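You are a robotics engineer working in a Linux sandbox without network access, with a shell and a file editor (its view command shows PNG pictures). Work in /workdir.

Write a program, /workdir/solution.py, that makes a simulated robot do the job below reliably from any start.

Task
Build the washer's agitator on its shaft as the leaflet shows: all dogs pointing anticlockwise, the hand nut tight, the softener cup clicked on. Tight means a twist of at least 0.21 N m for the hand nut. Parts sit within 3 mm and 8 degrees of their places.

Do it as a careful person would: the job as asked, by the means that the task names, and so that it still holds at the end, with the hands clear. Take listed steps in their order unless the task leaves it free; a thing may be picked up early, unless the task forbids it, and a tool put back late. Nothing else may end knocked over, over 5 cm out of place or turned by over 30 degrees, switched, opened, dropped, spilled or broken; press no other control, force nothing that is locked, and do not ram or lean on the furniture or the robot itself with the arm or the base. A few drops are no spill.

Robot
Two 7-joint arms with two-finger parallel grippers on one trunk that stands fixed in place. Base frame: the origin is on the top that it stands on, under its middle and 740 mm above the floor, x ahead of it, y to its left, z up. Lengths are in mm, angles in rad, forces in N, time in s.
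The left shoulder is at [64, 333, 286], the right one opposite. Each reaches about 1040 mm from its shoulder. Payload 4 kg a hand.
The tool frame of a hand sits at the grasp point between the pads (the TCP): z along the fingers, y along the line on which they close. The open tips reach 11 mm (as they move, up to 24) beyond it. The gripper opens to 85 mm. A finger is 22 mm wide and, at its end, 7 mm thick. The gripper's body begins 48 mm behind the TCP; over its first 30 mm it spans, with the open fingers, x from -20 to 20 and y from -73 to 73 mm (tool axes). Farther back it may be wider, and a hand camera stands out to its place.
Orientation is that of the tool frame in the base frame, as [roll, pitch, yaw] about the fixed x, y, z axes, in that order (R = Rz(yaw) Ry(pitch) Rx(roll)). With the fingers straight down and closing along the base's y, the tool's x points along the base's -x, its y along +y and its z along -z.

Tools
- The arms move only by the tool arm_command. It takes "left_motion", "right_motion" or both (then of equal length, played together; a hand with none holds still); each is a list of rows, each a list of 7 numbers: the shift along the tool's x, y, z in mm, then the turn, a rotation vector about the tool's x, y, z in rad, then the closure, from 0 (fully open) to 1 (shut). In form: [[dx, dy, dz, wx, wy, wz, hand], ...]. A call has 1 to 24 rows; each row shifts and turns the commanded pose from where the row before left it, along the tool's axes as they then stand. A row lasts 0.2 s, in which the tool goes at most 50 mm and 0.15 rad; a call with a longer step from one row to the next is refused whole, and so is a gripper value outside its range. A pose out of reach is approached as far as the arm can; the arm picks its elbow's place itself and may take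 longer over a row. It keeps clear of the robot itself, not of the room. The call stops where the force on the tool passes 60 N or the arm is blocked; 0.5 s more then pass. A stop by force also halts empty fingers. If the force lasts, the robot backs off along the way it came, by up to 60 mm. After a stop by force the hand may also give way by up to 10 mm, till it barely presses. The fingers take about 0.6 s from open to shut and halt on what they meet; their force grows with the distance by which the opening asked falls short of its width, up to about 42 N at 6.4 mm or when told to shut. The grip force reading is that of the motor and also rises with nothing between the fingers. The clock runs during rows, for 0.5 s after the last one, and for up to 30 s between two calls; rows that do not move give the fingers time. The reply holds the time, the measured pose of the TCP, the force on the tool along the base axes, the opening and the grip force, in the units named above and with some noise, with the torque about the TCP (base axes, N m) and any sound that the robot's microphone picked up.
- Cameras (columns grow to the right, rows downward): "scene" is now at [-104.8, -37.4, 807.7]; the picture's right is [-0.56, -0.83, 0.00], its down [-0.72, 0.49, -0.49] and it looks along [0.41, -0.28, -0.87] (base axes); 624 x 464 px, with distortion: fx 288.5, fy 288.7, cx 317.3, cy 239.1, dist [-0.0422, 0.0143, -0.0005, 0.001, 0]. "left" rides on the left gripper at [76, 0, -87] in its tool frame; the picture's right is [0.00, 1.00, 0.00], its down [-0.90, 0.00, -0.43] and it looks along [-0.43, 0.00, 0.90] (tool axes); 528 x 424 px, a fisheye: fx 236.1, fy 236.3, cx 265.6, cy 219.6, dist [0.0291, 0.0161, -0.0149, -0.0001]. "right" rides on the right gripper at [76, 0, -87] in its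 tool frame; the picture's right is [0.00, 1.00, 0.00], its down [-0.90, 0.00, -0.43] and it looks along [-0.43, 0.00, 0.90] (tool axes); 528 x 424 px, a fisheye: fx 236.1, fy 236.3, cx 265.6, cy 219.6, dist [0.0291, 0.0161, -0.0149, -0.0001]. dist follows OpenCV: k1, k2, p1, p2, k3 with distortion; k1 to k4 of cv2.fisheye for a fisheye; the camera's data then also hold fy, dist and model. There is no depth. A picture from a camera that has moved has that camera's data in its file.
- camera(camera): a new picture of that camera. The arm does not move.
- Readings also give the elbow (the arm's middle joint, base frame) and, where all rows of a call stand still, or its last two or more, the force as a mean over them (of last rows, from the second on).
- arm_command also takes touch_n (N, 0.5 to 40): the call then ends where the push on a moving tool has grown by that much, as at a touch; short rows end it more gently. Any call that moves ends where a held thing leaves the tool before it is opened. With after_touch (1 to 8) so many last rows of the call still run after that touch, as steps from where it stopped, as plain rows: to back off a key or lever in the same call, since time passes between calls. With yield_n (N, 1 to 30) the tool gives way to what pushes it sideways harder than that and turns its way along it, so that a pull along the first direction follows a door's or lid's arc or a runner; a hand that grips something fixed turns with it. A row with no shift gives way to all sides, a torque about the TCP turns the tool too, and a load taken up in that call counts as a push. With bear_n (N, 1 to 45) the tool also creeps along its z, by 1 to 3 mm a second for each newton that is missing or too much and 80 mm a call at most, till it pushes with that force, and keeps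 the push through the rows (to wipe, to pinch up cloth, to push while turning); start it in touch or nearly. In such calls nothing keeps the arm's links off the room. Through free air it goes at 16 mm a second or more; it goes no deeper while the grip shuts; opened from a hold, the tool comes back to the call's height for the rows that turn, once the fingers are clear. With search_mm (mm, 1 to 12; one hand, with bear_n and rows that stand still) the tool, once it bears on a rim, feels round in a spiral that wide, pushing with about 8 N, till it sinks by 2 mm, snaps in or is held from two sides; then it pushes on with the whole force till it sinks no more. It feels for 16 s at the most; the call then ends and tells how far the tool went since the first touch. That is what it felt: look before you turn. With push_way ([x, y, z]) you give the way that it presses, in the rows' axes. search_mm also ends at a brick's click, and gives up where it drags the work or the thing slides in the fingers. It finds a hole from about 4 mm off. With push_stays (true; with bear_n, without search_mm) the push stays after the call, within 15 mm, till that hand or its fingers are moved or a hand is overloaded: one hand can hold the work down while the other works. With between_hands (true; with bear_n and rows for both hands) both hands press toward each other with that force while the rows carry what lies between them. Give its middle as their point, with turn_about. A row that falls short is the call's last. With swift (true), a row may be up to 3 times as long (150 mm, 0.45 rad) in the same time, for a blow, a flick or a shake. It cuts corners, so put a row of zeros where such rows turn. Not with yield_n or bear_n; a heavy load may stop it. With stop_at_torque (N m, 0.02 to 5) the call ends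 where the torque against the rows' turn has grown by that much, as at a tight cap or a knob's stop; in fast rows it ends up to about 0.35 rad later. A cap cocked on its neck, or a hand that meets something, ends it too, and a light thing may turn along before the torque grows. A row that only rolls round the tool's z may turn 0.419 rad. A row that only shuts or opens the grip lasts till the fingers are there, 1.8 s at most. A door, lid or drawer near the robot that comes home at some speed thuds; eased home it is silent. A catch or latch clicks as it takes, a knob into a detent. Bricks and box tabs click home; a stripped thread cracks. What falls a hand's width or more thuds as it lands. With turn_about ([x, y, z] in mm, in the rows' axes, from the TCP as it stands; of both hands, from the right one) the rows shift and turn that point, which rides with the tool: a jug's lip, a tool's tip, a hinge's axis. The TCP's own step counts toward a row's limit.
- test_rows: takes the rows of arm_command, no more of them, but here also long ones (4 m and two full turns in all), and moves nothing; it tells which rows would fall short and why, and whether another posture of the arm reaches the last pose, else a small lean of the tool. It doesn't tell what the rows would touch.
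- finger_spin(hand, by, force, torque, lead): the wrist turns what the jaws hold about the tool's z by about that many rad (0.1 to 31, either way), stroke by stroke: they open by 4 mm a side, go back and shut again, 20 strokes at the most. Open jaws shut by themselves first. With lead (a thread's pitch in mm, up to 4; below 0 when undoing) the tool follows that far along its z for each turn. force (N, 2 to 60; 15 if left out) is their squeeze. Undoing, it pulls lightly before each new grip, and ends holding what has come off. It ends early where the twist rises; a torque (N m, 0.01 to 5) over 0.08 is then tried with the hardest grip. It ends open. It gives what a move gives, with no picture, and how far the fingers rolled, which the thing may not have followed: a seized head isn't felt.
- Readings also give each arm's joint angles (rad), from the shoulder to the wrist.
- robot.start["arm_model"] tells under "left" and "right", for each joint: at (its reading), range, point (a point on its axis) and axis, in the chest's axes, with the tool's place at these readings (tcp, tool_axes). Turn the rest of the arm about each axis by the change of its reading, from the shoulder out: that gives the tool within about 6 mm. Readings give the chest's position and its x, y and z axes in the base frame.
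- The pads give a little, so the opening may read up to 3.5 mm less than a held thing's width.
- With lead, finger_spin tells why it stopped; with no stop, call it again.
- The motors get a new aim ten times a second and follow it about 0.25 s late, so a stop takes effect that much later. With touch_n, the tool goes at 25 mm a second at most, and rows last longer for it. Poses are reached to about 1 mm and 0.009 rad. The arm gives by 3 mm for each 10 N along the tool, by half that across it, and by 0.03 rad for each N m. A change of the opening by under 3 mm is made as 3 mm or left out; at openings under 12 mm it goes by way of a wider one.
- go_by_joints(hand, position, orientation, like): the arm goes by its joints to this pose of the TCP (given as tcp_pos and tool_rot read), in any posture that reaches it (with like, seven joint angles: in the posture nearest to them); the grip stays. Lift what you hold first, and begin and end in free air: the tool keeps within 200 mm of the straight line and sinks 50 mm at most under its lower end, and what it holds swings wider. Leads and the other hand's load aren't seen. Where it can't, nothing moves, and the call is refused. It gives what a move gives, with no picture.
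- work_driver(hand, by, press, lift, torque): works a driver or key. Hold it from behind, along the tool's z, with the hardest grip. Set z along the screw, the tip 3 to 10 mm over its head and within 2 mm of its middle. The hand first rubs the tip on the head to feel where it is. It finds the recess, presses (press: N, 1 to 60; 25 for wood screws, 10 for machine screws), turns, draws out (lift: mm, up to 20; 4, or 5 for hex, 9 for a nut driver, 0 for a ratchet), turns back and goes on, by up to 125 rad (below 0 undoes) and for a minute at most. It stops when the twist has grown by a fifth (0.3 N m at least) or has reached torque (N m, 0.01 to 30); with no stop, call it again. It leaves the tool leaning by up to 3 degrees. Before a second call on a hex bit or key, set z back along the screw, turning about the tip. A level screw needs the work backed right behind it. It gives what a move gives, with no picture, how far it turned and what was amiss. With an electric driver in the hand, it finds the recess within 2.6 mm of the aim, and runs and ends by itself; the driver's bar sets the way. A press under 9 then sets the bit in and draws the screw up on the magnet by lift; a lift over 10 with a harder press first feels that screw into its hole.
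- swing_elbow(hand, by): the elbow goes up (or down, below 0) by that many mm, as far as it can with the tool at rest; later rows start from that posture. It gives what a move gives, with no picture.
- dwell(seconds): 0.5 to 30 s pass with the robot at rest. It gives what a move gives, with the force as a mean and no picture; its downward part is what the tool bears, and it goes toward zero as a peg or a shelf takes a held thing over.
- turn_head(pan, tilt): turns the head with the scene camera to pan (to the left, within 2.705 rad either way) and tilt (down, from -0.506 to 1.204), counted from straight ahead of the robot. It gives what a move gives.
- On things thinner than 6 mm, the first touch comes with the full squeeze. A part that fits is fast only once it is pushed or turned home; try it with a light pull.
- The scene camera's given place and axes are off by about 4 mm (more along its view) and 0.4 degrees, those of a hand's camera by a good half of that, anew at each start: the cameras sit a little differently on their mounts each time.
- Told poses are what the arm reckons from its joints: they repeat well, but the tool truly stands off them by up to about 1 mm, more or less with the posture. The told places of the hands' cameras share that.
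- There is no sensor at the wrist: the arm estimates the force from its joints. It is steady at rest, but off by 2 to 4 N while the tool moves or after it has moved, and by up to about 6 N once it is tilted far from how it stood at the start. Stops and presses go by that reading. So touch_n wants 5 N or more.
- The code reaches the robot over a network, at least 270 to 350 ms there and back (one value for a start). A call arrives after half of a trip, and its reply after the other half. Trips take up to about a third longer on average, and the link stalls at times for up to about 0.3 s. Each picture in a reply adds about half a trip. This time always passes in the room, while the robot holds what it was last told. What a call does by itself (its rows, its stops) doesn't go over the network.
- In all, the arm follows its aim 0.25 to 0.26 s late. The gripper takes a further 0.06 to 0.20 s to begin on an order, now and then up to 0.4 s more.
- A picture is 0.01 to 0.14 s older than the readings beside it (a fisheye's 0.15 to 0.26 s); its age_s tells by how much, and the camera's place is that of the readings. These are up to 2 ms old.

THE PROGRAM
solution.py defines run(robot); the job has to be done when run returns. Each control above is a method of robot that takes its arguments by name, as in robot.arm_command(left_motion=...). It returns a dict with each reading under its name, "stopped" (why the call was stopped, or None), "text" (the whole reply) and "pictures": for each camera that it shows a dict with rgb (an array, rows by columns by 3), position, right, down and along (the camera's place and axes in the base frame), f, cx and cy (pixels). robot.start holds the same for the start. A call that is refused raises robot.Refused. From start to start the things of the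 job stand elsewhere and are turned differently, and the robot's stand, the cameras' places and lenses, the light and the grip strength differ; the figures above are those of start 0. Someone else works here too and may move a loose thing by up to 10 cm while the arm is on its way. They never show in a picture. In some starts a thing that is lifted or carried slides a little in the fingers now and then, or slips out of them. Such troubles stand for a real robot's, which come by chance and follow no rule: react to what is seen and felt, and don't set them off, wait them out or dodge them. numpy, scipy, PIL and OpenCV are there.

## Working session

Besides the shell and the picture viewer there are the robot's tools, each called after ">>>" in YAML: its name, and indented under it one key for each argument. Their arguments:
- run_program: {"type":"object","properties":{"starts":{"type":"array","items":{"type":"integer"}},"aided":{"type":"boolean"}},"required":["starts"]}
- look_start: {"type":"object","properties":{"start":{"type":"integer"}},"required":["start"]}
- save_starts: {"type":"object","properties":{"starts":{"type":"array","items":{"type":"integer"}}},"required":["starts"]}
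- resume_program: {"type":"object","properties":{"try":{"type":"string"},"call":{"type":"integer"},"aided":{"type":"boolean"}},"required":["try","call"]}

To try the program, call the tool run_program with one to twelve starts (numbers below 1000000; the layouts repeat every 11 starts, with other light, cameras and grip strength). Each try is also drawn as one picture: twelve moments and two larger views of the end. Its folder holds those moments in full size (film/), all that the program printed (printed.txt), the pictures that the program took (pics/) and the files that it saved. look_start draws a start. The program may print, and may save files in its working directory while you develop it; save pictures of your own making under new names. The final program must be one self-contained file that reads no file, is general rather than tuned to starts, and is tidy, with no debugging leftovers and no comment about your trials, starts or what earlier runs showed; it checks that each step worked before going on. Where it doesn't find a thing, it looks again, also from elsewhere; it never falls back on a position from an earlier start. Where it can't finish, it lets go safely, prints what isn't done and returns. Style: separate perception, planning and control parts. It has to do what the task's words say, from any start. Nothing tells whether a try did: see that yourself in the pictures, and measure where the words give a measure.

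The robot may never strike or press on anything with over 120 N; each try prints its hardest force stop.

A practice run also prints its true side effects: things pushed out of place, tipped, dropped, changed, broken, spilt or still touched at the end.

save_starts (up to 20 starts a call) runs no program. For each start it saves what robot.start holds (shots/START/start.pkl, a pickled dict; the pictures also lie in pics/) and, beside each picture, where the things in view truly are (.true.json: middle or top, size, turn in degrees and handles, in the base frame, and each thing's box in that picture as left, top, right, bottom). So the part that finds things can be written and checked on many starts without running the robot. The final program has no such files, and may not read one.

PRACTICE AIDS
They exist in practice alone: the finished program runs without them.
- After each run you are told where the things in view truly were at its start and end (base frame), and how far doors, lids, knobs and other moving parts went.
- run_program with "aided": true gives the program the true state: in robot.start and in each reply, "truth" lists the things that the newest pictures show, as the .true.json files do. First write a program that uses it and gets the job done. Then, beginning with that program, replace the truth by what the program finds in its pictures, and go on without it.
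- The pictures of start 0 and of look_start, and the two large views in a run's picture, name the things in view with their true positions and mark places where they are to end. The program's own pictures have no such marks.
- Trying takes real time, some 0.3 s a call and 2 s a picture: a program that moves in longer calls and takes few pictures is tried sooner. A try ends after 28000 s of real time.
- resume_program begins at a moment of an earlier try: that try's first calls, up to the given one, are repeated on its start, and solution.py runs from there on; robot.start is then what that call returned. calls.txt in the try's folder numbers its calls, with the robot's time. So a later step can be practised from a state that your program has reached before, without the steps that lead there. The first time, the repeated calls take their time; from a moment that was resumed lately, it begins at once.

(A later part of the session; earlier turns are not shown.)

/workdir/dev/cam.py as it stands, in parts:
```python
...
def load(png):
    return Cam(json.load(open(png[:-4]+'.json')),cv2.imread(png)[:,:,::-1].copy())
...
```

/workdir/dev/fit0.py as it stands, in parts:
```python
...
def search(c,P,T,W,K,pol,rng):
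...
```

View /workdir/tmp/a.png

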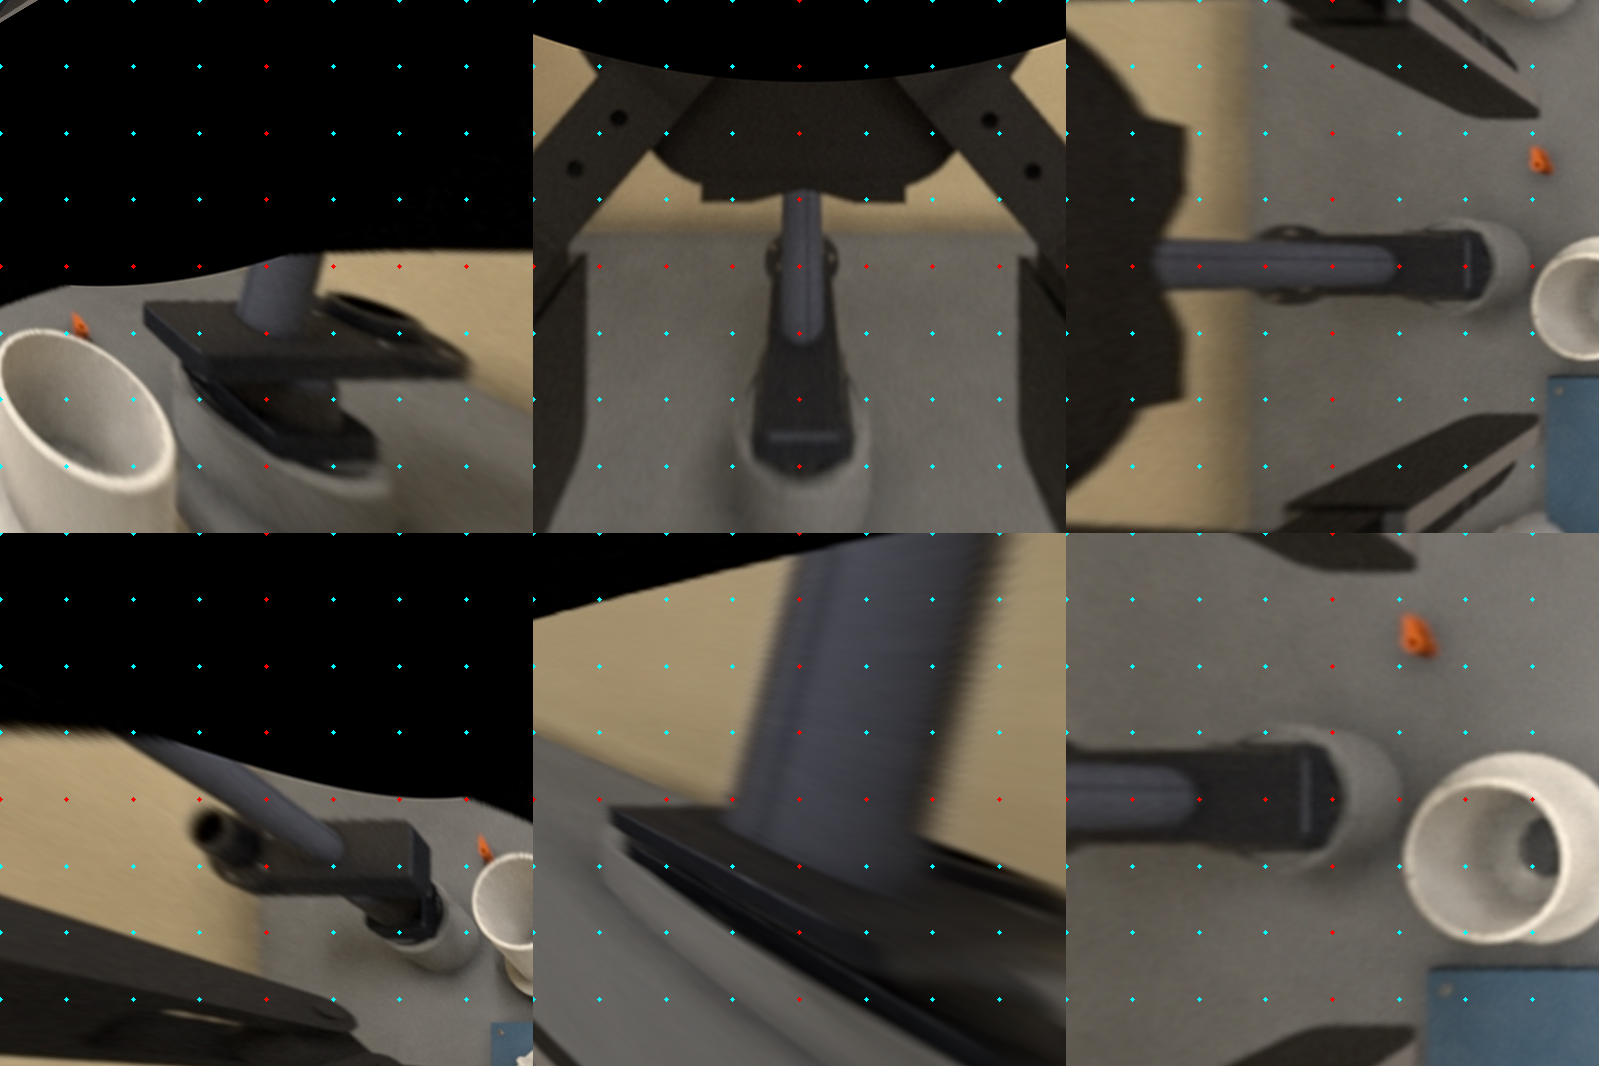

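```bash
mkdir -p /workdir/src; cd /workdir/src
cat > 1_geometry.py <<'EOF'
"""Builds the washer's agitator on its shaft, in the leaflet's order.

The file has six sections: geometry, the parts' shapes, perception, planning, control and the job.
Lengths are in mm and angles in rad. A pose is a 4 x 4 matrix, in the base frame unless named otherwise.
"""
import math
from dataclasses import dataclass

import cv2
import numpy as np
from scipy.spatial.transform import Rotation

# ======================================================================================================
# Geometry
# ======================================================================================================

UP = np.array([0.0, 0.0, 1.0])
TURN = 2 * math.pi
DEG = math.pi / 180


def pose_of(position=(0, 0, 0), rotvec=(0, 0, 0)):
    pose = np.eye(4)
    pose[:3, :3] = cv2.Rodrigues(np.array(rotvec, float))[0]
    pose[:3, 3] = position
    return pose


def pose_from_axes(position, axes):
    """The pose whose x, y and z axes are the given three, squared up."""
    u, _, vt = np.linalg.svd(np.array(axes, float).T)
    pose = pose_of(position)
    pose[:3, :3] = u @ vt
    return pose


def upright(x, y, z, yaw=0.0):
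    return pose_of((x, y, z), (0, 0, yaw))


def tool_down(position, heading, lean=0.0):
    """Fingers down and the camera toward heading; a lean swings the wrist toward the camera's side."""
    return upright(*position, heading) @ pose_of(rotvec=(math.pi, 0, 0)) @ pose_of(rotvec=(0, -lean, 0))


def inverse(pose):
    return np.linalg.inv(pose)


def apply(pose, points):
    return np.asarray(points, float) @ pose[:3, :3].T + pose[:3, 3]


def shifted(pose, shift):
    return pose_of(shift) @ pose


def raised(pose, height):
    return shifted(pose, UP * height)


def nudged(pose, change, about):
    """pose after a shift change[:3] and a turn change[3:], both taken in the frame about."""
    return about @ pose_of(change[:3], change[3:6]) @ inverse(about) @ pose


def yaw_of(pose):
    return math.atan2(pose[1, 0], pose[0, 0])


def tilt_of(pose):
    return math.acos(np.clip(pose[2, 2], -1, 1))


def turn_between(a, b):
    """Rotation vector from pose a to pose b, in a's axes."""
    return Rotation.from_matrix(a[:3, :3].T @ b[:3, :3]).as_rotvec()


def wrap(angle, period=TURN):
    return (angle + period / 2) % period - period / 2


def direction(angle):
    return np.array([math.cos(angle), math.sin(angle), 0.0])


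def apart(a, b):
    """Level distance between two poses."""
    return float(np.hypot(*(a[:2, 3] - b[:2, 3])))


def circle(radius, count=48, centre=(0, 0)):
    angles = (np.arange(count) + 0.5) * TURN / count
    return np.c_[np.cos(angles), np.sin(angles)] * radius / math.cos(math.pi / count) + centre


def rectangle(x0, x1, y0, y1):
    return np.array([[x1, y0], [x1, y1], [x0, y1], [x0, y0]], float)


def square(half):
    return rectangle(-half, half, -half, half)


def side_normals(outline):
    """Outward normals of an anticlockwise outline's sides."""
    sides = np.roll(outline, -1, axis=0) - outline
    return np.c_[sides[:, 1], -sides[:, 0], np.zeros(len(sides))] / np.linalg.norm(sides, axis=1)[:, None]


class Prism:
    """A convex outline drawn out along z."""

    def __init__(self, outline, low, high):
        self.outline, self.low, self.high = outline, low, high
        walls = side_normals(outline)
        self.normals = np.vstack([walls, UP, -UP])
        self.offsets = np.r_[(walls[:, :2] * outline).sum(1), high, -low]
        self.corners = np.vstack([np.c_[outline, np.full(len(outline), z)] for z in (low, high)])

    def crossed(self, eye, points, inset=0.4):
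        """Whether each line from eye through a point meets the prism, and whether it does so first."""
        rate = (points - eye) @ self.normals.T
        rate[np.abs(rate) < 1e-9] = 1e-9
        at = (self.offsets - inset - self.normals @ eye) / rate
        enters = np.where(rate < 0, at, 0).max(1)
        met = enters < np.where(rate > 0, at, np.inf).min(1)
        return met, met & (enters < 1)


def cylinder(radius, low, high, count=48):
    return Prism(circle(radius, count), low, high)

EOF
cat > 2_parts.py <<'EOF'

# ======================================================================================================
# The parts' shapes. Each has its origin under the middle of its bore.
# ======================================================================================================

# How the colour changes from outside an edge to inside it, as weights on red, green and blue.
LIGHT = np.array([0.58, 0.58, 0.58])
DARK = -LIGHT
BLUE = np.array([-0.7, 0.0, 0.7])
GREEN = np.array([-0.41, 0.82, -0.41])
ORANGE = np.array([0.8, -0.1, -0.6])
TAN = np.array([0.7, 0.1, -0.7])

# An OUTLINE shows against the background only, a LIP wherever it is a skyline, a MARK on its face.
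OUTLINE, LIP, MARK = range(3)


def edge_rows(outline, z, cap, contrast, rule, count=56, wall=1):
    """Samples along an outline at height z: point, tangent, the two faces' normals, contrast, rule."""
    sides = np.roll(outline, -1, axis=0) - outline
    lengths = np.linalg.norm(sides, axis=1)
    rows = []
    for corner, side, length, normal in zip(outline, sides, lengths, side_normals(outline)):
        samples = max(1, round(count * length / lengths.sum()))
        margin = 0.08 if samples > 2 else 0.0
        for share in margin + (1 - 2 * margin) * (np.arange(samples) + 0.5) / samples:
            rows.append([*(corner + share * side), z, *side / length, 0, *UP * cap, *normal * wall,
                         *contrast, rule])
    return rows


def outline_edges(prism, contrast, count=56):
    rows = edge_rows(prism.outline, prism.high, 1, contrast, OUTLINE, count)
    rows += edge_rows(prism.outline, prism.low, -1, contrast, OUTLINE, count)
    walls = side_normals(prism.outline)
    height = prism.high - prism.low
    samples = int(np.clip(height / np.ptp(prism.outline) * 12, 0, 8))
    for corner, before, after in zip(prism.outline, np.roll(walls, 1, axis=0), walls):
        for share in (np.arange(samples) + 0.5) / max(samples, 1):
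            rows.append([*corner, prism.low + share * height, *UP, *before, *after, *contrast, OUTLINE])
    return rows


def mark_edges(outline, z, contrast, cap=1, count=24):
    return edge_rows(outline, z, cap, contrast, MARK, count)


def bore_edges(radius, low, high, contrast):
    return (edge_rows(circle(radius), high, 1, contrast, LIP, wall=-1)
            + edge_rows(circle(radius), low, -1, contrast, LIP, wall=-1))


class Shape:
    """The edges by which a thing is known in a picture, and the solids that hide some of them."""

    def __init__(self, rows, solids=()):
        table = np.array(rows, float)
        self.points, self.tangents, self.face_a, self.face_b, self.contrast = (
            table[:, i:i + 3] for i in range(0, 15, 3))
        self.rule = table[:, 15]
        self.outward = self.face_b + self.face_a * (self.rule != MARK)[:, None]
        self.solids = solids

    def seen_from(self, eye):
        sight = eye - self.points
        front_a, front_b = (sight * self.face_a).sum(1), (sight * self.face_b).sum(1)
        facing = front_a > 0.2 * np.linalg.norm(sight, axis=1)
        seen = np.flatnonzero(np.where(self.rule == MARK, facing, front_a * front_b < 0))
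        for solid in self.solids:
            backed, hidden = solid.crossed(eye, self.points[seen])
            seen = seen[~np.where(self.rule[seen] == OUTLINE, backed, hidden)]
        return seen


@dataclass(frozen=True, eq=False)
class Part:
    name: str
    shape: Shape
    bulk: tuple         # prisms that enclose it
    colour: str
    spot: tuple         # as a spot in a picture: inner radius, outer radius, height
    symmetry: int       # like positions in a full turn; 0 for a round part
    width: float        # between the pads
    opening: float      # of the fingers on the way to it
    tips: tuple         # heights of the finger tips on it, the best first
    entry: float        # its height where it meets its guide
    seat: float         # its height in the finished agitator
    rim: float = 0.0    # distance of the grip from its axis

    @property
    def corners(self):
        return np.vstack([prism.corners for prism in self.bulk])

    @property
    def height(self):
        return max(prism.high for prism in self.bulk)

    @property
    def radius(self):
        return float(np.hypot(*self.corners[:, :2].T).max())

    @property
    def middle(self):
        return (self.corners.min(0) + self.corners.max(0)) / 2


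PLATE_HALF, PLATE_TOP = 125.0, 12.0
SHOULDER, SHAFT_TOP = 191.0, 231.0
PIN_CIRCLE, PIN_TOP = 31.2, 199.0
THREAD_PITCH, THREAD_START = 1.25, 225.4


def plate_shape():
    slab = Prism(square(PLATE_HALF - 0.3), 0, PLATE_TOP - 0.3)
    rows = outline_edges(slab, BLUE, 100)
    for corner in square(110):
        rows += mark_edges(circle(4.3, 10, corner), PLATE_TOP + 0.5, -BLUE, count=10)
    return Shape(rows, [slab])


def base_part():
    skirt, column = cylinder(105.2, 0, 4, 72), cylinder(21.5, 4, 165)
    rows = outline_edges(skirt, LIGHT) + outline_edges(column, LIGHT)
    rows += mark_edges(square(6.3), 165, DARK, count=32) + mark_edges(square(6.3), 0, DARK, -1)
    bulk = tuple(cylinder(radius, 0, top, 16) for radius, top in ((105, 32), (85, 50), (58, 68), (34, 80), (22, 165)))
    return Part("vaned base", Shape(rows, [skirt, column, cylinder(70, 4, 45, 16)]), bulk, "white", (0, 100, 8), 4,
                width=43, opening=66, tips=(152,), entry=SHAFT_TOP, seat=PLATE_TOP)


def ring_part():
    rows = outline_edges(cylinder(29, 0, 8), DARK) + bore_edges(22.7, 0, 8, DARK)
    return Part("thrust ring", Shape(rows), (cylinder(29, 0, 8, 16),), "dark", (22, 30, 4), 0,
                width=57, opening=72, tips=(2,), entry=177, seat=89)


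def auger_part():
    drum, flight = cylinder(46.8, 0, 94), cylinder(63, 8, 68, 24)
    rows = outline_edges(drum, LIGHT) + mark_edges(circle(46.7), 94, LIGHT) + mark_edges(circle(42.8), 94, DARK)
    return Part("auger", Shape(rows, [drum, flight]), (cylinder(64, 0, 70, 16), cylinder(47, 0, 94, 16)),
                "white", (0, 58, 50), 0, width=4.5, opening=20, tips=(76,), entry=177, seat=97, rim=44.7)


def cam_part():
    disc, hub = cylinder(41.3, 0, 5.8), cylinder(12, 5.8, 24.5)
    rows = outline_edges(disc, TAN) + outline_edges(hub, TAN)
    rows += mark_edges(square(6.3), 24.5, DARK, count=32) + mark_edges(square(6.3), 0, DARK, -1)
    return Part("drive cam", Shape(rows, [disc, hub]), (cylinder(41.3, 0, 6, 16), cylinder(34, 0, 24.5, 16)),
                "tan", (0, 40, 6), 4, width=24, opening=35, tips=(13.5,), entry=SHAFT_TOP, seat=177)


def dog_part():
    head = [6.55 * direction(angle)[:2] for angle in np.linspace(166 * DEG, 369 * DEG, 15)]
    body = Prism(np.array(head + [(3.0, 21.1), (-2.1, 18.0)]), 0, 18)
    rows = outline_edges(body, ORANGE)
    rows += mark_edges(circle(2.8, 16), 18, DARK, count=16) + mark_edges(circle(2.8, 16), 0, DARK, -1, 16)
    return Part("dog", Shape(rows, [body]), (body,), "orange", (0, 9, 10), 1,
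                width=13, opening=25, tips=(10, 13.5), entry=PIN_TOP, seat=183)


def retainer_part():
    disc, hub = cylinder(37.9, 0, 3.5), cylinder(12, 3.5, 16)
    rows = outline_edges(disc, GREEN) + outline_edges(hub, GREEN)
    rows += mark_edges(circle(4.4, 20), 16, DARK, count=20) + mark_edges(circle(4.4, 20), 0, DARK, -1, 20)
    return Part("retainer", Shape(rows, [disc, hub]), (cylinder(38, 0, 4, 16), cylinder(12, 0, 16, 16)),
                "green", (0, 36, 4), 0, width=24, opening=38, tips=(5.5,), entry=SHAFT_TOP, seat=201.5)


def nut_part():
    body = cylinder(16, 4, 17)
    rows = outline_edges(body, DARK) + mark_edges(circle(4.4, 20), 17, DARK, count=20)
    return Part("hand nut", Shape(rows, [body]), (cylinder(16, 0, 17, 16),), "dark", (0, 15, 10), 0,
                width=31, opening=46, tips=(4, 8), entry=SHAFT_TOP, seat=217.5)


def cup_part():
    wall, knob = cylinder(51, 0, 77.5), cylinder(18, 77.5, 97)
    rows = outline_edges(wall, BLUE) + outline_edges(knob, BLUE)
    rows += mark_edges(circle(47.8), 77.5, DARK) + mark_edges(circle(16.3), 97, LIGHT)
    return Part("softener cup", Shape(rows, [wall, knob]), (cylinder(51, 0, 78, 16), cylinder(18, 0, 97, 16)),
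                "blue", (0, 48, 45), 0, width=36, opening=52, tips=(76,), entry=191, seat=184)


PLATE = plate_shape()
SHAFT = Shape(mark_edges(square(6), SHOULDER, -BLUE, count=32))
BASE, RING, AUGER, CAM = base_part(), ring_part(), auger_part(), cam_part()
DOG, RETAINER, NUT, CUP = dog_part(), retainer_part(), nut_part(), cup_part()
LEAFLET_ORDER = (BASE, RING, AUGER, CAM, DOG, DOG, DOG, DOG, RETAINER, NUT, CUP)


@dataclass(eq=False)
class Thing:
    """A part at a pose; merit tells how well a picture bore it out."""
    part: Part
    pose: np.ndarray
    merit: float = 1.0

    @property
    def middle(self):
        return apply(self.pose, self.part.middle)

    def blocks(self):
        return [apply(self.pose, prism.corners) for prism in self.part.bulk]


def finger_reach(width):
    """How far the finger tips stand beyond the TCP at an opening."""
    return math.sqrt(57.5 ** 2 - (width / 2 - 5.7) ** 2) - 33.0


def hand_blocks(width):
    """The fingers, their links and the palm as convex blocks of corners in the tool frame."""
    pad, tip = width / 2, finger_reach(width)
    finger = (11, [(pad, tip), (pad + 7, tip), (pad + 14, tip - 38), (pad, tip - 38)])
    links = (19, [(pad - 1, tip - 38), (pad + 24, tip - 32), (pad + 36, -50), (45, -80), (4, -56)])
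    blocks = [np.array([(x, side * y, z) for x in (-half, half) for y, z in profile])
              for half, profile in (finger, links) for side in (-1, 1)]
    return blocks + [Prism(rectangle(-20, 20, -40, 40), -80, -48).corners]


ARM_FOOT = {"left": (60.0, 330.0), "right": (60.0, -330.0)}
ROBOT_BLOCKS = [prism.corners for prism in (
    cylinder(54, 0, 70, 16), Prism(rectangle(-125, 70, -32, 32), 0, 118), Prism(rectangle(-125, 22, -28, 28), 0, 700),
    *(Prism(circle(50, 16, foot), 0, 240) for foot in ARM_FOOT.values()),
    *(Prism(circle(70, 16, foot), 235, 335) for foot in ARM_FOOT.values()))]

EOF
cat > 3_perception.py <<'EOF'

# ======================================================================================================
# Perception
# ======================================================================================================

TABLE_AREA = (-260, 560, -900, 600)     # x and y limits of the search for parts
MAP_STEP = 2.5
EDGE_CONTRAST = 5.0


class Lens:
    """A camera's pose and its mapping of points to pixels."""

    def __init__(self, picture, pose):
        self.picture, self.pose = picture, pose
        self.eye = pose[:3, 3]

    def project(self, points):
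        picture = self.picture
        x, y, z = np.moveaxis((points - self.eye) @ self.pose[:3, :3], -1, 0)
        off_axis = np.maximum(np.hypot(x, y), 1e-9)
        angle = np.arctan2(off_axis, z)
        k = picture["dist"]
        if picture["model"] == "fisheye":
            a2 = np.minimum(angle, 1.2) ** 2
            scale = angle * (1 + a2 * (k[0] + a2 * (k[1] + a2 * (k[2] + a2 * k[3])))) / off_axis
            u, v = x * scale, y * scale
        else:
            scale = np.tan(np.minimum(angle, 1.1)) / off_axis
            x, y = x * scale, y * scale
            r2 = x * x + y * y
            radial = 1 + r2 * (k[0] + r2 * (k[1] + r2 * k[4]))
            u = x * radial + 2 * k[2] * x * y + k[3] * (r2 + 2 * x * x)
            v = y * radial + 2 * k[3] * x * y + k[2] * (r2 + 2 * y * y)
        return np.stack([picture["cx"] + picture["f"] * u, picture["cy"] + picture["fy"] * v], -1)

    def remounted(self, change):
        return Lens(self.picture, self.pose @ pose_of(change[:3], change[3:6]))


def sample(image, pixels):
    pixels = pixels.astype(np.float32)
    return cv2.remap(image, pixels[..., 0], pixels[..., 1], cv2.INTER_LINEAR)


def table_grid(z, step=MAP_STEP):
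    x, y = np.meshgrid(np.arange(*TABLE_AREA[:2], step), np.arange(*TABLE_AREA[2:], step))
    return np.stack([x, y, np.full_like(x, z)], -1).astype(np.float32)


class View:
    """One picture, with the lens that took it and the pixels in which the hand is not in the way."""

    def __init__(self, picture, mount, gains=None, tool=None, width=None):
        told = pose_from_axes(picture["position"], [picture[axis] for axis in ("right", "down", "along")])
        self.lens = Lens(picture, told).remounted(mount)
        self.tool = tool
        raw = np.asarray(picture["rgb"], np.float32)
        self.free = np.zeros(raw.shape[:2], np.uint8)
        self.free[4:-4, 4:-4] = 1
        if picture["model"] == "fisheye":
            rows, columns = np.indices(self.free.shape)
            self.free[np.hypot(columns - picture["cx"], rows - picture["cy"]) > 1.1 * picture["f"]] = 0
        if tool is not None:
            self.free &= 1 - self.covered([apply(tool, block) for block in hand_blocks(width)], 2)
        self.gains = gains
        if gains is None:
            grey = self.table_colour(raw)
            self.gains = grey.mean() / grey
        self.rgb = raw * self.gains.astype(np.float32)

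    def covered(self, blocks, margin=0):
        """Mask of the pixels that show any of the convex blocks."""
        mask = np.zeros_like(self.free)
        shares = np.linspace(0, 1, 7)[:, None, None]
        for corners in blocks:
            ends = np.roll(corners, len(corners) // 2, axis=0)
            pixels = self.lens.project(corners + shares * (ends - corners)).reshape(-1, 2)
            cv2.fillConvexPoly(mask, cv2.convexHull(pixels.round().astype(np.int32)), 1)
        return cv2.dilate(mask, np.ones((2 * margin + 1,) * 2, np.uint8))

    def table_colour(self, rgb):
        """The commonest near-grey colour where the table top lies."""
        grid = table_grid(0, 10.0)
        pixels = self.lens.project(grid[(grid[..., 0] > -100) & (grid[..., 0] < 380)])[None]
        colours = np.log(sample(rgb, pixels)[sample(self.free, pixels) > 0] + 4)
        grey = np.full(3, np.median(colours[:, 1]))
        for window in (0.2, 0.12, 0.07, 0.05):
            off = colours - grey
            near = (np.abs(off[:, ::2] - off[:, 1:2]).max(1) < window) & (np.abs(off[:, 1]) < 0.2 + 2 * window)
            if near.sum() > 20:
                grey = np.median(colours[near], 0)
        return np.exp(grey)

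    def colour_maps(self):
        """How much each pixel looks like each colour, from 0 to 1."""
        logs = np.log((cv2.GaussianBlur(self.rgb, (0, 0), 0.7) + 4) / self.table_colour(self.rgb))
        light = logs[..., 1].astype(np.float32)
        red, blue = logs[..., 0] - light, logs[..., 2] - light
        warmth = red - blue
        level = np.clip(light * 80 + 128, 0, 255).astype(np.uint8)
        around = (cv2.medianBlur(level, 2 * int(30 * 240 / max(self.lens.eye[2], 150)) + 11) - 128.0) / 80

        def rise(value, start, end):
            return np.clip((value - start) / (end - start), 0, 1).astype(np.float32)

        plain = rise(np.abs(warmth - 0.05), 0.33, 0.2) * rise(np.abs(red + blue), 0.45, 0.3)
        plate = rise(warmth, -0.12, -0.26)
        return {"orange": rise(warmth, 0.45, 0.8) * rise(red, 0.2, 0.4),
                "green": rise(-red - blue, 0.25, 0.55) * rise(red, -0.05, -0.2),
                "blue": rise(warmth, -0.3, -0.55),
                "plate": plate,
                "tan": rise(warmth, 0.14, 0.26) * rise(light, 0.0, 0.18) * rise(red, 0.4, 0.3),
                "white": plain * rise(light, 0.02, 0.25),
                "dark": plain * rise(light - np.minimum(around, 0.1), -0.08, -0.35),
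                "top": np.maximum(rise(np.abs(warmth), 0.2, 0.12) * rise(np.abs(light + 0.15), 0.6, 0.4), plate)}


class Trace:
    """The edges of a shape that a view can see at a pose: their pixels and outward normals."""

    def __init__(self, view, shape, pose, lens=None, blockers=()):
        lens = lens or view.lens
        seen = shape.seen_from(apply(inverse(pose), lens.eye))
        for solid, place in blockers:
            to_solid = inverse(place)
            seen = seen[~solid.crossed(apply(to_solid, lens.eye), apply(to_solid @ pose, shape.points[seen]))[1]]
        self.possible = max(len(seen), 1)
        if len(seen):
            seen = seen[sample(view.free, lens.project(apply(pose, shape.points[seen]))[None])[0] > 0]
        self.view, self.points, self.contrast = view, shape.points[seen], shape.contrast[seen]
        self.pixels = lens.project(apply(pose, self.points))
        along = lens.project(apply(pose, self.points + 0.2 * shape.tangents[seen])) - self.pixels
        outward = lens.project(apply(pose, self.points + 0.2 * shape.outward[seen])) - self.pixels
        self.along = along / np.maximum(np.linalg.norm(along, axis=1, keepdims=True), 1e-9)
        self.normals = self.along[:, ::-1] * (1, -1)
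        self.normals *= np.sign((self.normals * outward).sum(1))[:, None]

    def __len__(self):
        return len(self.points)

    def steps(self, pixels, half=1.0):
        """The expected kind of contrast across each edge, at several pixels for each."""
        across = half * self.normals[:, None]
        change = sample(self.view.rgb, pixels - across) - sample(self.view.rgb, pixels + across)
        return np.einsum("nsk,nk->ns", change, self.contrast)

    def match(self, span):
        """Each edge's distance along its normal to the step in the picture; nan where there is none."""
        if not len(self):
            return np.zeros(0)
        offsets = np.arange(-span - 0.5, span + 0.51, 0.25)
        line = self.pixels[:, None] + offsets[:, None] * self.normals[:, None]
        steps = sum(self.steps(line + k * self.along[:, None]) for k in (-0.8, 0, 0.8)) / 3
        steps = cv2.GaussianBlur(steps, (9, 1), 1.5, borderType=cv2.BORDER_REPLICATE)
        before, here, after = steps[:, :-2], steps[:, 1:-1], steps[:, 2:]
        peaks = (here >= before) & (here > after) & (here > EDGE_CONTRAST)
        best = np.argmax(peaks * here * np.exp(-0.5 * (offsets[1:-1] / span) ** 2), axis=1)
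        pick = np.arange(len(best)), best
        fine = 0.125 * (after - before)[pick] / np.maximum((2 * here - before - after)[pick], 1e-6)
        return np.where(peaks[pick], offsets[best + 1] + fine, np.nan)

    def support(self, within=0.9):
        """The share of the edges that the picture shows where they should be."""
        return float((np.abs(self.match(2.0)) < within).sum() / max(len(self), 0.5 * self.possible))


def align(layout, spreads, spans=(4, 2.5, 1.5), blockers=()):
    """The parameters with which layout(parameters), a list of (view, lens, shape, pose), fits the pictures.

    spreads are the parameters' likely sizes; one of zero is held.
    """
    spreads = np.array(spreads, float)
    loose = np.flatnonzero(spreads)
    values = np.zeros(len(spreads))
    for span in spans:
        targets = []
        for view, lens, shape, pose in layout(values):
            trace = Trace(view, shape, pose, lens, blockers)
            offsets = trace.match(span)
            found = ~np.isnan(offsets)
            pixels = trace.pixels + offsets[:, None] * trace.normals
            targets.append((trace.points[found], pixels[found], trace.normals[found]))

        def misses(trial):
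            return np.concatenate([((lens.project(apply(pose, points)) - pixels) * normals).sum(1)
                                   for (_, lens, _, pose), (points, pixels, normals) in zip(layout(trial), targets)])

        miss = misses(values)
        slopes = np.stack([(misses(values + 0.01 * spreads * (np.arange(len(values)) == i)) - miss) * 100
                           for i in loose], 1)
        so_far, step = values[loose] / spreads[loose], np.zeros(len(loose))
        for scale in np.geomspace(span / 2, max(0.3, span / 6), 6):
            weighted = slopes.T / (1 + ((miss + slopes @ step) / scale) ** 2)
            step = np.linalg.solve(weighted @ slopes + np.eye(len(loose)), -weighted @ miss - so_far)
        values[loose] += step * spreads[loose]
    return values


def refine(view, shape, pose, spreads, about=None, spans=(4, 2.5, 1.5), blockers=()):
    """The pose near the given one that fits the view, and its support."""
    about = pose_of(pose[:3, 3]) if about is None else about
    change = align(lambda values: [(view, view.lens, shape, nudged(pose, values, about))], spreads, spans, blockers)
    pose = nudged(pose, change, about)
    return pose, Trace(view, shape, pose, blockers=blockers).support()


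def scan(view, shape, poses, reach, blockers=()):
    """Tries each pose at level shifts up to reach; gives (score, pose) for each, the best first."""
    results = []
    for pose in poses:
        trace = Trace(view, shape, pose, blockers=blockers)
        if len(trace) < 8:
            continue
        places = apply(pose, trace.points)
        per_mm = np.stack([view.lens.project(places + axis) - trace.pixels for axis in np.eye(3)[:2]], 1)
        count = int(np.clip(reach * np.abs(per_mm).max((1, 2)).mean() / 1.3, 2, 14))
        shifts = (np.indices((2 * count + 1,) * 2).reshape(2, -1).T - count) * reach / count
        steps = trace.steps(trace.pixels[:, None] + shifts @ per_mm, 1.5)
        scores = np.tanh(np.maximum(steps, -5) / 25).sum(0) / max(len(trace), 0.5 * trace.possible)
        results.append((float(scores.max()), shifted(pose, (*shifts[scores.argmax()], 0))))
    return sorted(results, key=lambda result: -result[0])


def yaw_choices(part):
    return {0: [0.0], 4: np.arange(10) * TURN / 40, 1: np.arange(24) * TURN / 24}[part.symmetry]


def level_spreads(part, shift):
    return shift, shift, 0, 0, 0, 0.2 if part.symmetry else 0


def locate(view, part, middle, reach):
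    """The part standing on the table with its middle within reach of the given place, or None."""
    poses = [upright(*middle[:2], 0, yaw) @ pose_of(-part.middle * (1, 1, 0)) for yaw in yaw_choices(part)]
    things = [Thing(part, *refine(view, part.shape, pose, level_spreads(part, 5), spans=(3, 2, 1.5)))
              for _, pose in scan(view, part.shape, poses, reach)[:2]]
    return max(things, key=lambda thing: thing.merit, default=None)


def spots(view, colour, ground, usable, spot, count):
    """Places on the table where a spot of the colour lies on bare top, the clearest first."""
    inner, outer, z = spot
    grid = table_grid(z, MAP_STEP * (2 if outer > 45 else 1))
    step = grid[0, 1, 0] - grid[0, 0, 0]
    pixels = view.lens.project(grid)
    usable = sample(usable.astype(np.float32), pixels)
    size = int((1.3 * outer + 18) / step)
    distance = np.hypot(*(np.indices((2 * size + 1,) * 2) - size)) * step
    inside, outside = (distance >= inner) & (distance <= outer), (distance > 1.15 * outer + 8) & (distance < size * step)
    outside |= distance < inner - 8

    def mean(image, where):
        kernel = where.astype(np.float32) / where.sum()
        return cv2.filter2D(image * usable, -1, kernel) / np.maximum(cv2.filter2D(usable, -1, kernel), 0.6)

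    colour = sample(colour, pixels)
    score = (mean(colour, inside) - mean(colour, outside)) * (mean(sample(ground, pixels), outside) > 0.25)
    found = []
    while len(found) < count and score.max() > 0.22:
        row, column = np.unravel_index(score.argmax(), score.shape)
        found.append(grid[row, column].astype(float))
        cv2.circle(score, (int(column), int(row)), int(max(outer, 18) / step), 0, -1)
    return found


def colour_share(view, colour, thing):
    """How much of the thing's picture has the colour."""
    mask = np.zeros_like(view.free)
    trace = Trace(view, thing.part.shape, thing.pose)
    inside = trace.pixels - 1.5 * trace.normals * np.sign(trace.contrast @ COLOUR_SENSE[thing.part.colour])[:, None]
    return float(sample(colour, inside[None]).mean()) if len(trace) else 0.0


COLOUR_SENSE = {"white": LIGHT, "dark": DARK, "blue": BLUE - 0.1 * DARK, "green": GREEN - 0.1 * DARK,
                "orange": ORANGE, "tan": TAN}


def find_parts(view, wanted, known_blocks):
    """The loose parts of the wanted kinds that the view shows; known_blocks are left out of the search."""
    maps = view.colour_maps()
    usable = view.free & (1 - view.covered(known_blocks, 1))
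    found = []
    for part in sorted(set(wanted), key=lambda part: -part.height * part.radius):
        count, mine = wanted.count(part), []
        for middle in spots(view, maps[part.colour], maps["top"], usable, part.spot, count + 2):
            thing = locate(view, part, middle, 6 + 0.3 * part.height)
            if thing and thing.merit > 0.55 and colour_share(view, maps[part.colour], thing) > 0.3:
                mine.append(thing)
        for thing in sorted(mine, key=lambda thing: -thing.merit):
            if count and all(np.linalg.norm(thing.middle - other.middle) > 10 for other in found):
                found.append(thing)
                usable = usable & (1 - view.covered(thing.blocks()))
                count -= 1
    return found


def find_plate(view):
    """The pose of the plate under the shaft and its support, or None."""
    maps = view.colour_maps()
    results = []
    for middle in spots(view, maps["plate"], maps["top"], view.free, (0, PLATE_HALF, PLATE_TOP), 2):
        poses = [upright(*middle[:2], 0, yaw) for yaw in np.arange(-45, 45, 3) * DEG]
        for _, pose in scan(view, PLATE, poses, 30)[:1]:
            results.append(refine(view, PLATE, pose, (8, 8, 0, 0, 0, 0.05), spans=(6, 4, 2)))
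    return max(results, key=lambda result: result[1], default=None)


def calibrate(views, plate):
    """From views of the plate and down the shaft: the camera's error on its mount and the shaft's pose."""
    plate_about = pose_of(plate[:3, 3])

    def layout(values, with_shaft):
        place = nudged(plate, (*values[6:8], 0, 0, 0, values[8]), plate_about)
        items = [(view, view.lens.remounted(values), PLATE, place) for view in views]
        return items + [(view, lens, SHAFT, shifted(place, (*values[9:11], 0))) for view, lens, _, _ in items
                        if with_shaft and apart(lens.pose, place) < 12]

    spreads = (3, 3, 4, 0.006, 0.006, 0.006, 5, 5, 0.02)
    rough = np.r_[align(lambda values: layout(values, False), spreads, (6, 4, 2.5)), 0, 0]
    values = rough + align(lambda values: layout(rough + values, True), (*spreads, 1.5, 1.5), (3, 2, 1.5))
    items = layout(values, True)
    support = np.median([Trace(view, shape, pose, lens).support() for view, lens, shape, pose in items])
    return values[:6], items[-1][3], float(support)

EOF
cat > ../dev/lib.py <<'EOF'
import glob, json, pickle, sys, time
for _f in sorted(glob.glob('/workdir/src/[1-9]*.py')): exec(compile(open(_f).read(),_f,'exec'))
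def save(p,rgb): cv2.imwrite(p,np.ascontiguousarray(np.clip(rgb,0,255).astype(np.uint8)[:,:,::-1]))
def grid(ims,cols):
    ims=list(ims)
    while len(ims)%cols: ims.append(ims[0]*0)
    return np.vstack([np.hstack(ims[i:i+cols]) for i in range(0,len(ims),cols)])
def loadpic(png):
    p=json.load(open(png[:-4]+'.json')); p['rgb']=cv2.imread(png)[:,:,::-1].copy(); return p
MOUNT=pose_from_axes((76,0,-87),[(0,1,0),(-.9026,0,-.4305),(-.4305,0,.9026)])
def loadview(png,width=85,mount=np.zeros(6),gains=None):
    p=loadpic(png); tool=None
    if p['model']=='fisheye': tool=pose_from_axes(p['position'],[p[a] for a in ('right','down','along')])@inverse(MOUNT)
    return View(p,mount,gains,tool,width)
ER=np.array([.99,.14,.9,.0034,.002,.004])
NAMES={'vaned base':BASE,'thrust ring':RING,'spiral auger':AUGER,'drive cam':CAM,'agitator dog':DOG,'dog retainer':RETAINER,'hand nut':NUT,'softener cup':CUP}
def truth(s):
    T={}
    for c in ('scene','left','right'):
        for t in json.load(open(f'/workdir/shots/{s%11}/pics/000_{c}.true.json'))['things']:
            if t['name'] in NAMES: T[(t['name'],tuple(t['centre']))]=t
    return list(T.values())
def draw(view,items,size=400,blockers=(),full=False):
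    trs=[Trace(view,sh,p,blockers=blockers) for sh,p in items]
    allp=np.vstack([t.pixels for t in trs]+[np.zeros((0,2))])
    if full or not len(allp): c0=np.array(view.free.shape[::-1])/2; half=c0[0]
    else: c0=(allp.min(0)+allp.max(0))/2; half=max(15,np.abs(allp-c0).max()*1.25)
    k=size/2/half; M=np.array([[k,0,size/2-k*c0[0]],[0,k,size/2-k*c0[1]]])
    src=np.clip(view.rgb,0,255).astype(np.uint8); src[view.free==0]=(src[view.free==0]*.7+[30,0,30]).astype(np.uint8)
    im=cv2.warpAffine(src,M,(size,size),flags=cv2.INTER_CUBIC)
    for t in trs:
        o=t.match(2.)
        for p,d in zip(t.pixels,o): cv2.circle(im,tuple((((p-c0)*k+size/2)*16).astype(int)),18,(0,255,0) if abs(d)<.9 else (255,0,0),-1,16,4)
    return im
EOF
cat > ../dev/t1.py <<'EOF'
from lib import *
import collections
st=collections.defaultdict(list); t0=time.time(); n=0
for s in range(11,22):
  for cn in ('left','right','scene'):
    v=loadview(f'../shots/{s}/pics/000_{cn}.png'); n+=1
    pl=find_plate(v)
    blocks=ROBOT_BLOCKS
    F=find_parts(v,list(LEAFLET_ORDER),blocks); T=truth(s); out=[]
    for f in F:
        c=[t for t in T if NAMES[t['name']] is f.part]; d=[np.hypot(*(f.middle[:2]-t['centre'][:2])) for t in c]
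        if not d or min(d)>15: out.append(f'FALSE {f.part.name} {f.middle.round()} {f.merit:.2f}')
        else:
            t=c[int(np.argmin(d))]; dy=wrap(yaw_of(f.pose)-t['yaw']*DEG,TURN/f.part.symmetry)/DEG if f.part.symmetry else 0
            st[f.part.name,cn=='scene'].append((min(d),f.merit,abs(dy)))
    print(s,cn,len(F),None if pl is None else (pl[0][:2,3].round(),round(yaw_of(pl[0])/DEG,1),round(pl[1],2)),out)
for k,v in sorted(st.items()): print(k,len(v),np.percentile(v,[10,50,90],axis=0).T.round(2).tolist())
print((time.time()-t0)/n)
EOF
cd ../dev; python t1.py
```

```text
11 left 7 (array([ 199., -254.]), 0.0, 1.0) []
11 right 8 (array([ 196., -254.]), 0.0, 0.9) []
11 scene 5 (array([ 202., -249.]), 0.4, 0.69) []
12 left 9 (array([ 196., -255.]), -0.1, 1.0) []
12 right 10 (array([ 193., -251.]), 0.0, 0.89) []
12 scene 5 (array([ 199., -246.]), -0.1, 0.83) ['FALSE hand nut [   5. -316.    8.] 0.62']
13 left 8 (array([ 197., -247.]), 0.0, 1.0) []
13 right 9 (array([ 199., -246.]), -0.1, 0.86) []
13 scene 6 (array([ 201., -246.]), 0.4, 0.73) []
14 left 8 (array([ 201., -250.]), 0.1, 1.0) []
14 right 8 (array([ 202., -252.]), -0.1, 0.85) []
14 scene 5 (array([ 204., -244.]), -0.1, 0.8) []
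15 left 7 (array([ 127., -246.]), -3.2, 0.26) []
15 right 9 (array([  96., -249.]), 0.0, 0.84) []
15 scene 6 (array([ 103., -256.]), -0.3, 0.73) []
16 left 9 (array([ 194., -251.]), 0.1, 1.0) []
16 right 9 (array([ 203., -251.]), -0.1, 0.85) []
16 scene 7 (array([ 202., -241.]), 0.0, 0.79) []
17 left 8 (array([ 204., -249.]), -0.1, 0.78) []
17 right 10 (array([ 199., -250.]), -0.3, 0.84) []
17 scene 7 (array([ 207., -255.]), -0.2, 0.78) []
18 left 9 (array([ 202., -249.]), 0.1, 0.86) []
18 right 8 (array([ 194., -250.]), 0.4, 0.89) []
18 scene 4 (array([ 207., -253.]), -0.2, 0.79) ['FALSE hand nut [  12. -325.    8.] 0.57']
19 left 9 (array([ 201., -255.]), 0.1, 0.79) []
19 right 10 (array([ 195., -251.]), 0.1, 0.89) []
19 scene 5 (array([ 200., -257.]), 0.2, 0.65) []
20 left 9 (array([ 203., -252.]), 0.0, 1.0) []
20 right 10 (array([ 201., -253.]), -0.5, 0.61) []
20 scene 5 (array([ 196., -243.]), 0.1, 0.64) []
21 left 10 (array([ 201., -248.]), 0.1, 0.88) []
21 right 10 (array([ 195., -254.]), 0.0, 0.74) []
21 scene 5 (array([ 190., -251.]), 0.3, 0.72) []
('auger', False) 3 [[2.1, 2.3, 3.81], [0.63, 0.71, 0.78], [0.0, 0.0, 0.0]]
('dog', False) 75 [[1.18, 4.32, 7.17], [0.65, 0.85, 0.99], [0.56, 1.78, 11.17]]
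('dog', True) 19 [[4.26, 7.85, 9.92], [0.64, 0.8, 0.98], [0.86, 4.56, 26.41]]
('drive cam', False) 20 [[1.44, 4.71, 7.13], [0.95, 1.0, 1.0], [1.13, 6.72, 21.04]]
('drive cam', True) 9 [[3.73, 7.94, 9.78], [1.0, 1.0, 1.0], [4.63, 11.38, 28.01]]
('hand nut', False) 21 [[1.14, 3.66, 7.28], [0.93, 1.0, 1.0], [0.0, 0.0, 0.0]]
('hand nut', True) 7 [[4.55, 6.44, 9.82], [1.0, 1.0, 1.0], [0.0, 0.0, 0.0]]
('retainer', False) 22 [[2.36, 4.11, 7.63], [1.0, 1.0, 1.0], [0.0, 0.0, 0.0]]
('retainer', True) 11 [[5.9, 7.97, 10.3], [1.0, 1.0, 1.0], [0.0, 0.0, 0.0]]
('softener cup', False) 16 [[1.71, 5.14, 8.11], [0.68, 0.85, 0.9], [0.0, 0.0, 0.0]]
('thrust ring', False) 22 [[2.35, 4.5, 7.29], [0.85, 0.96, 1.0], [0.0, 0.0, 0.0]]
('thrust ring', True) 11 [[5.62, 6.94, 11.57], [0.96, 1.0, 1.0], [0.0, 0.0, 0.0]]
('vaned base', False) 15 [[1.91, 3.06, 7.85], [0.64, 0.97, 1.0], [1.39, 8.82, 34.13]]
('vaned base', True) 1 [[5.0, 5.0, 5.0], [0.78, 0.78, 0.78], [12.77, 12.77, 12.77]]
0.9319086074829102
```

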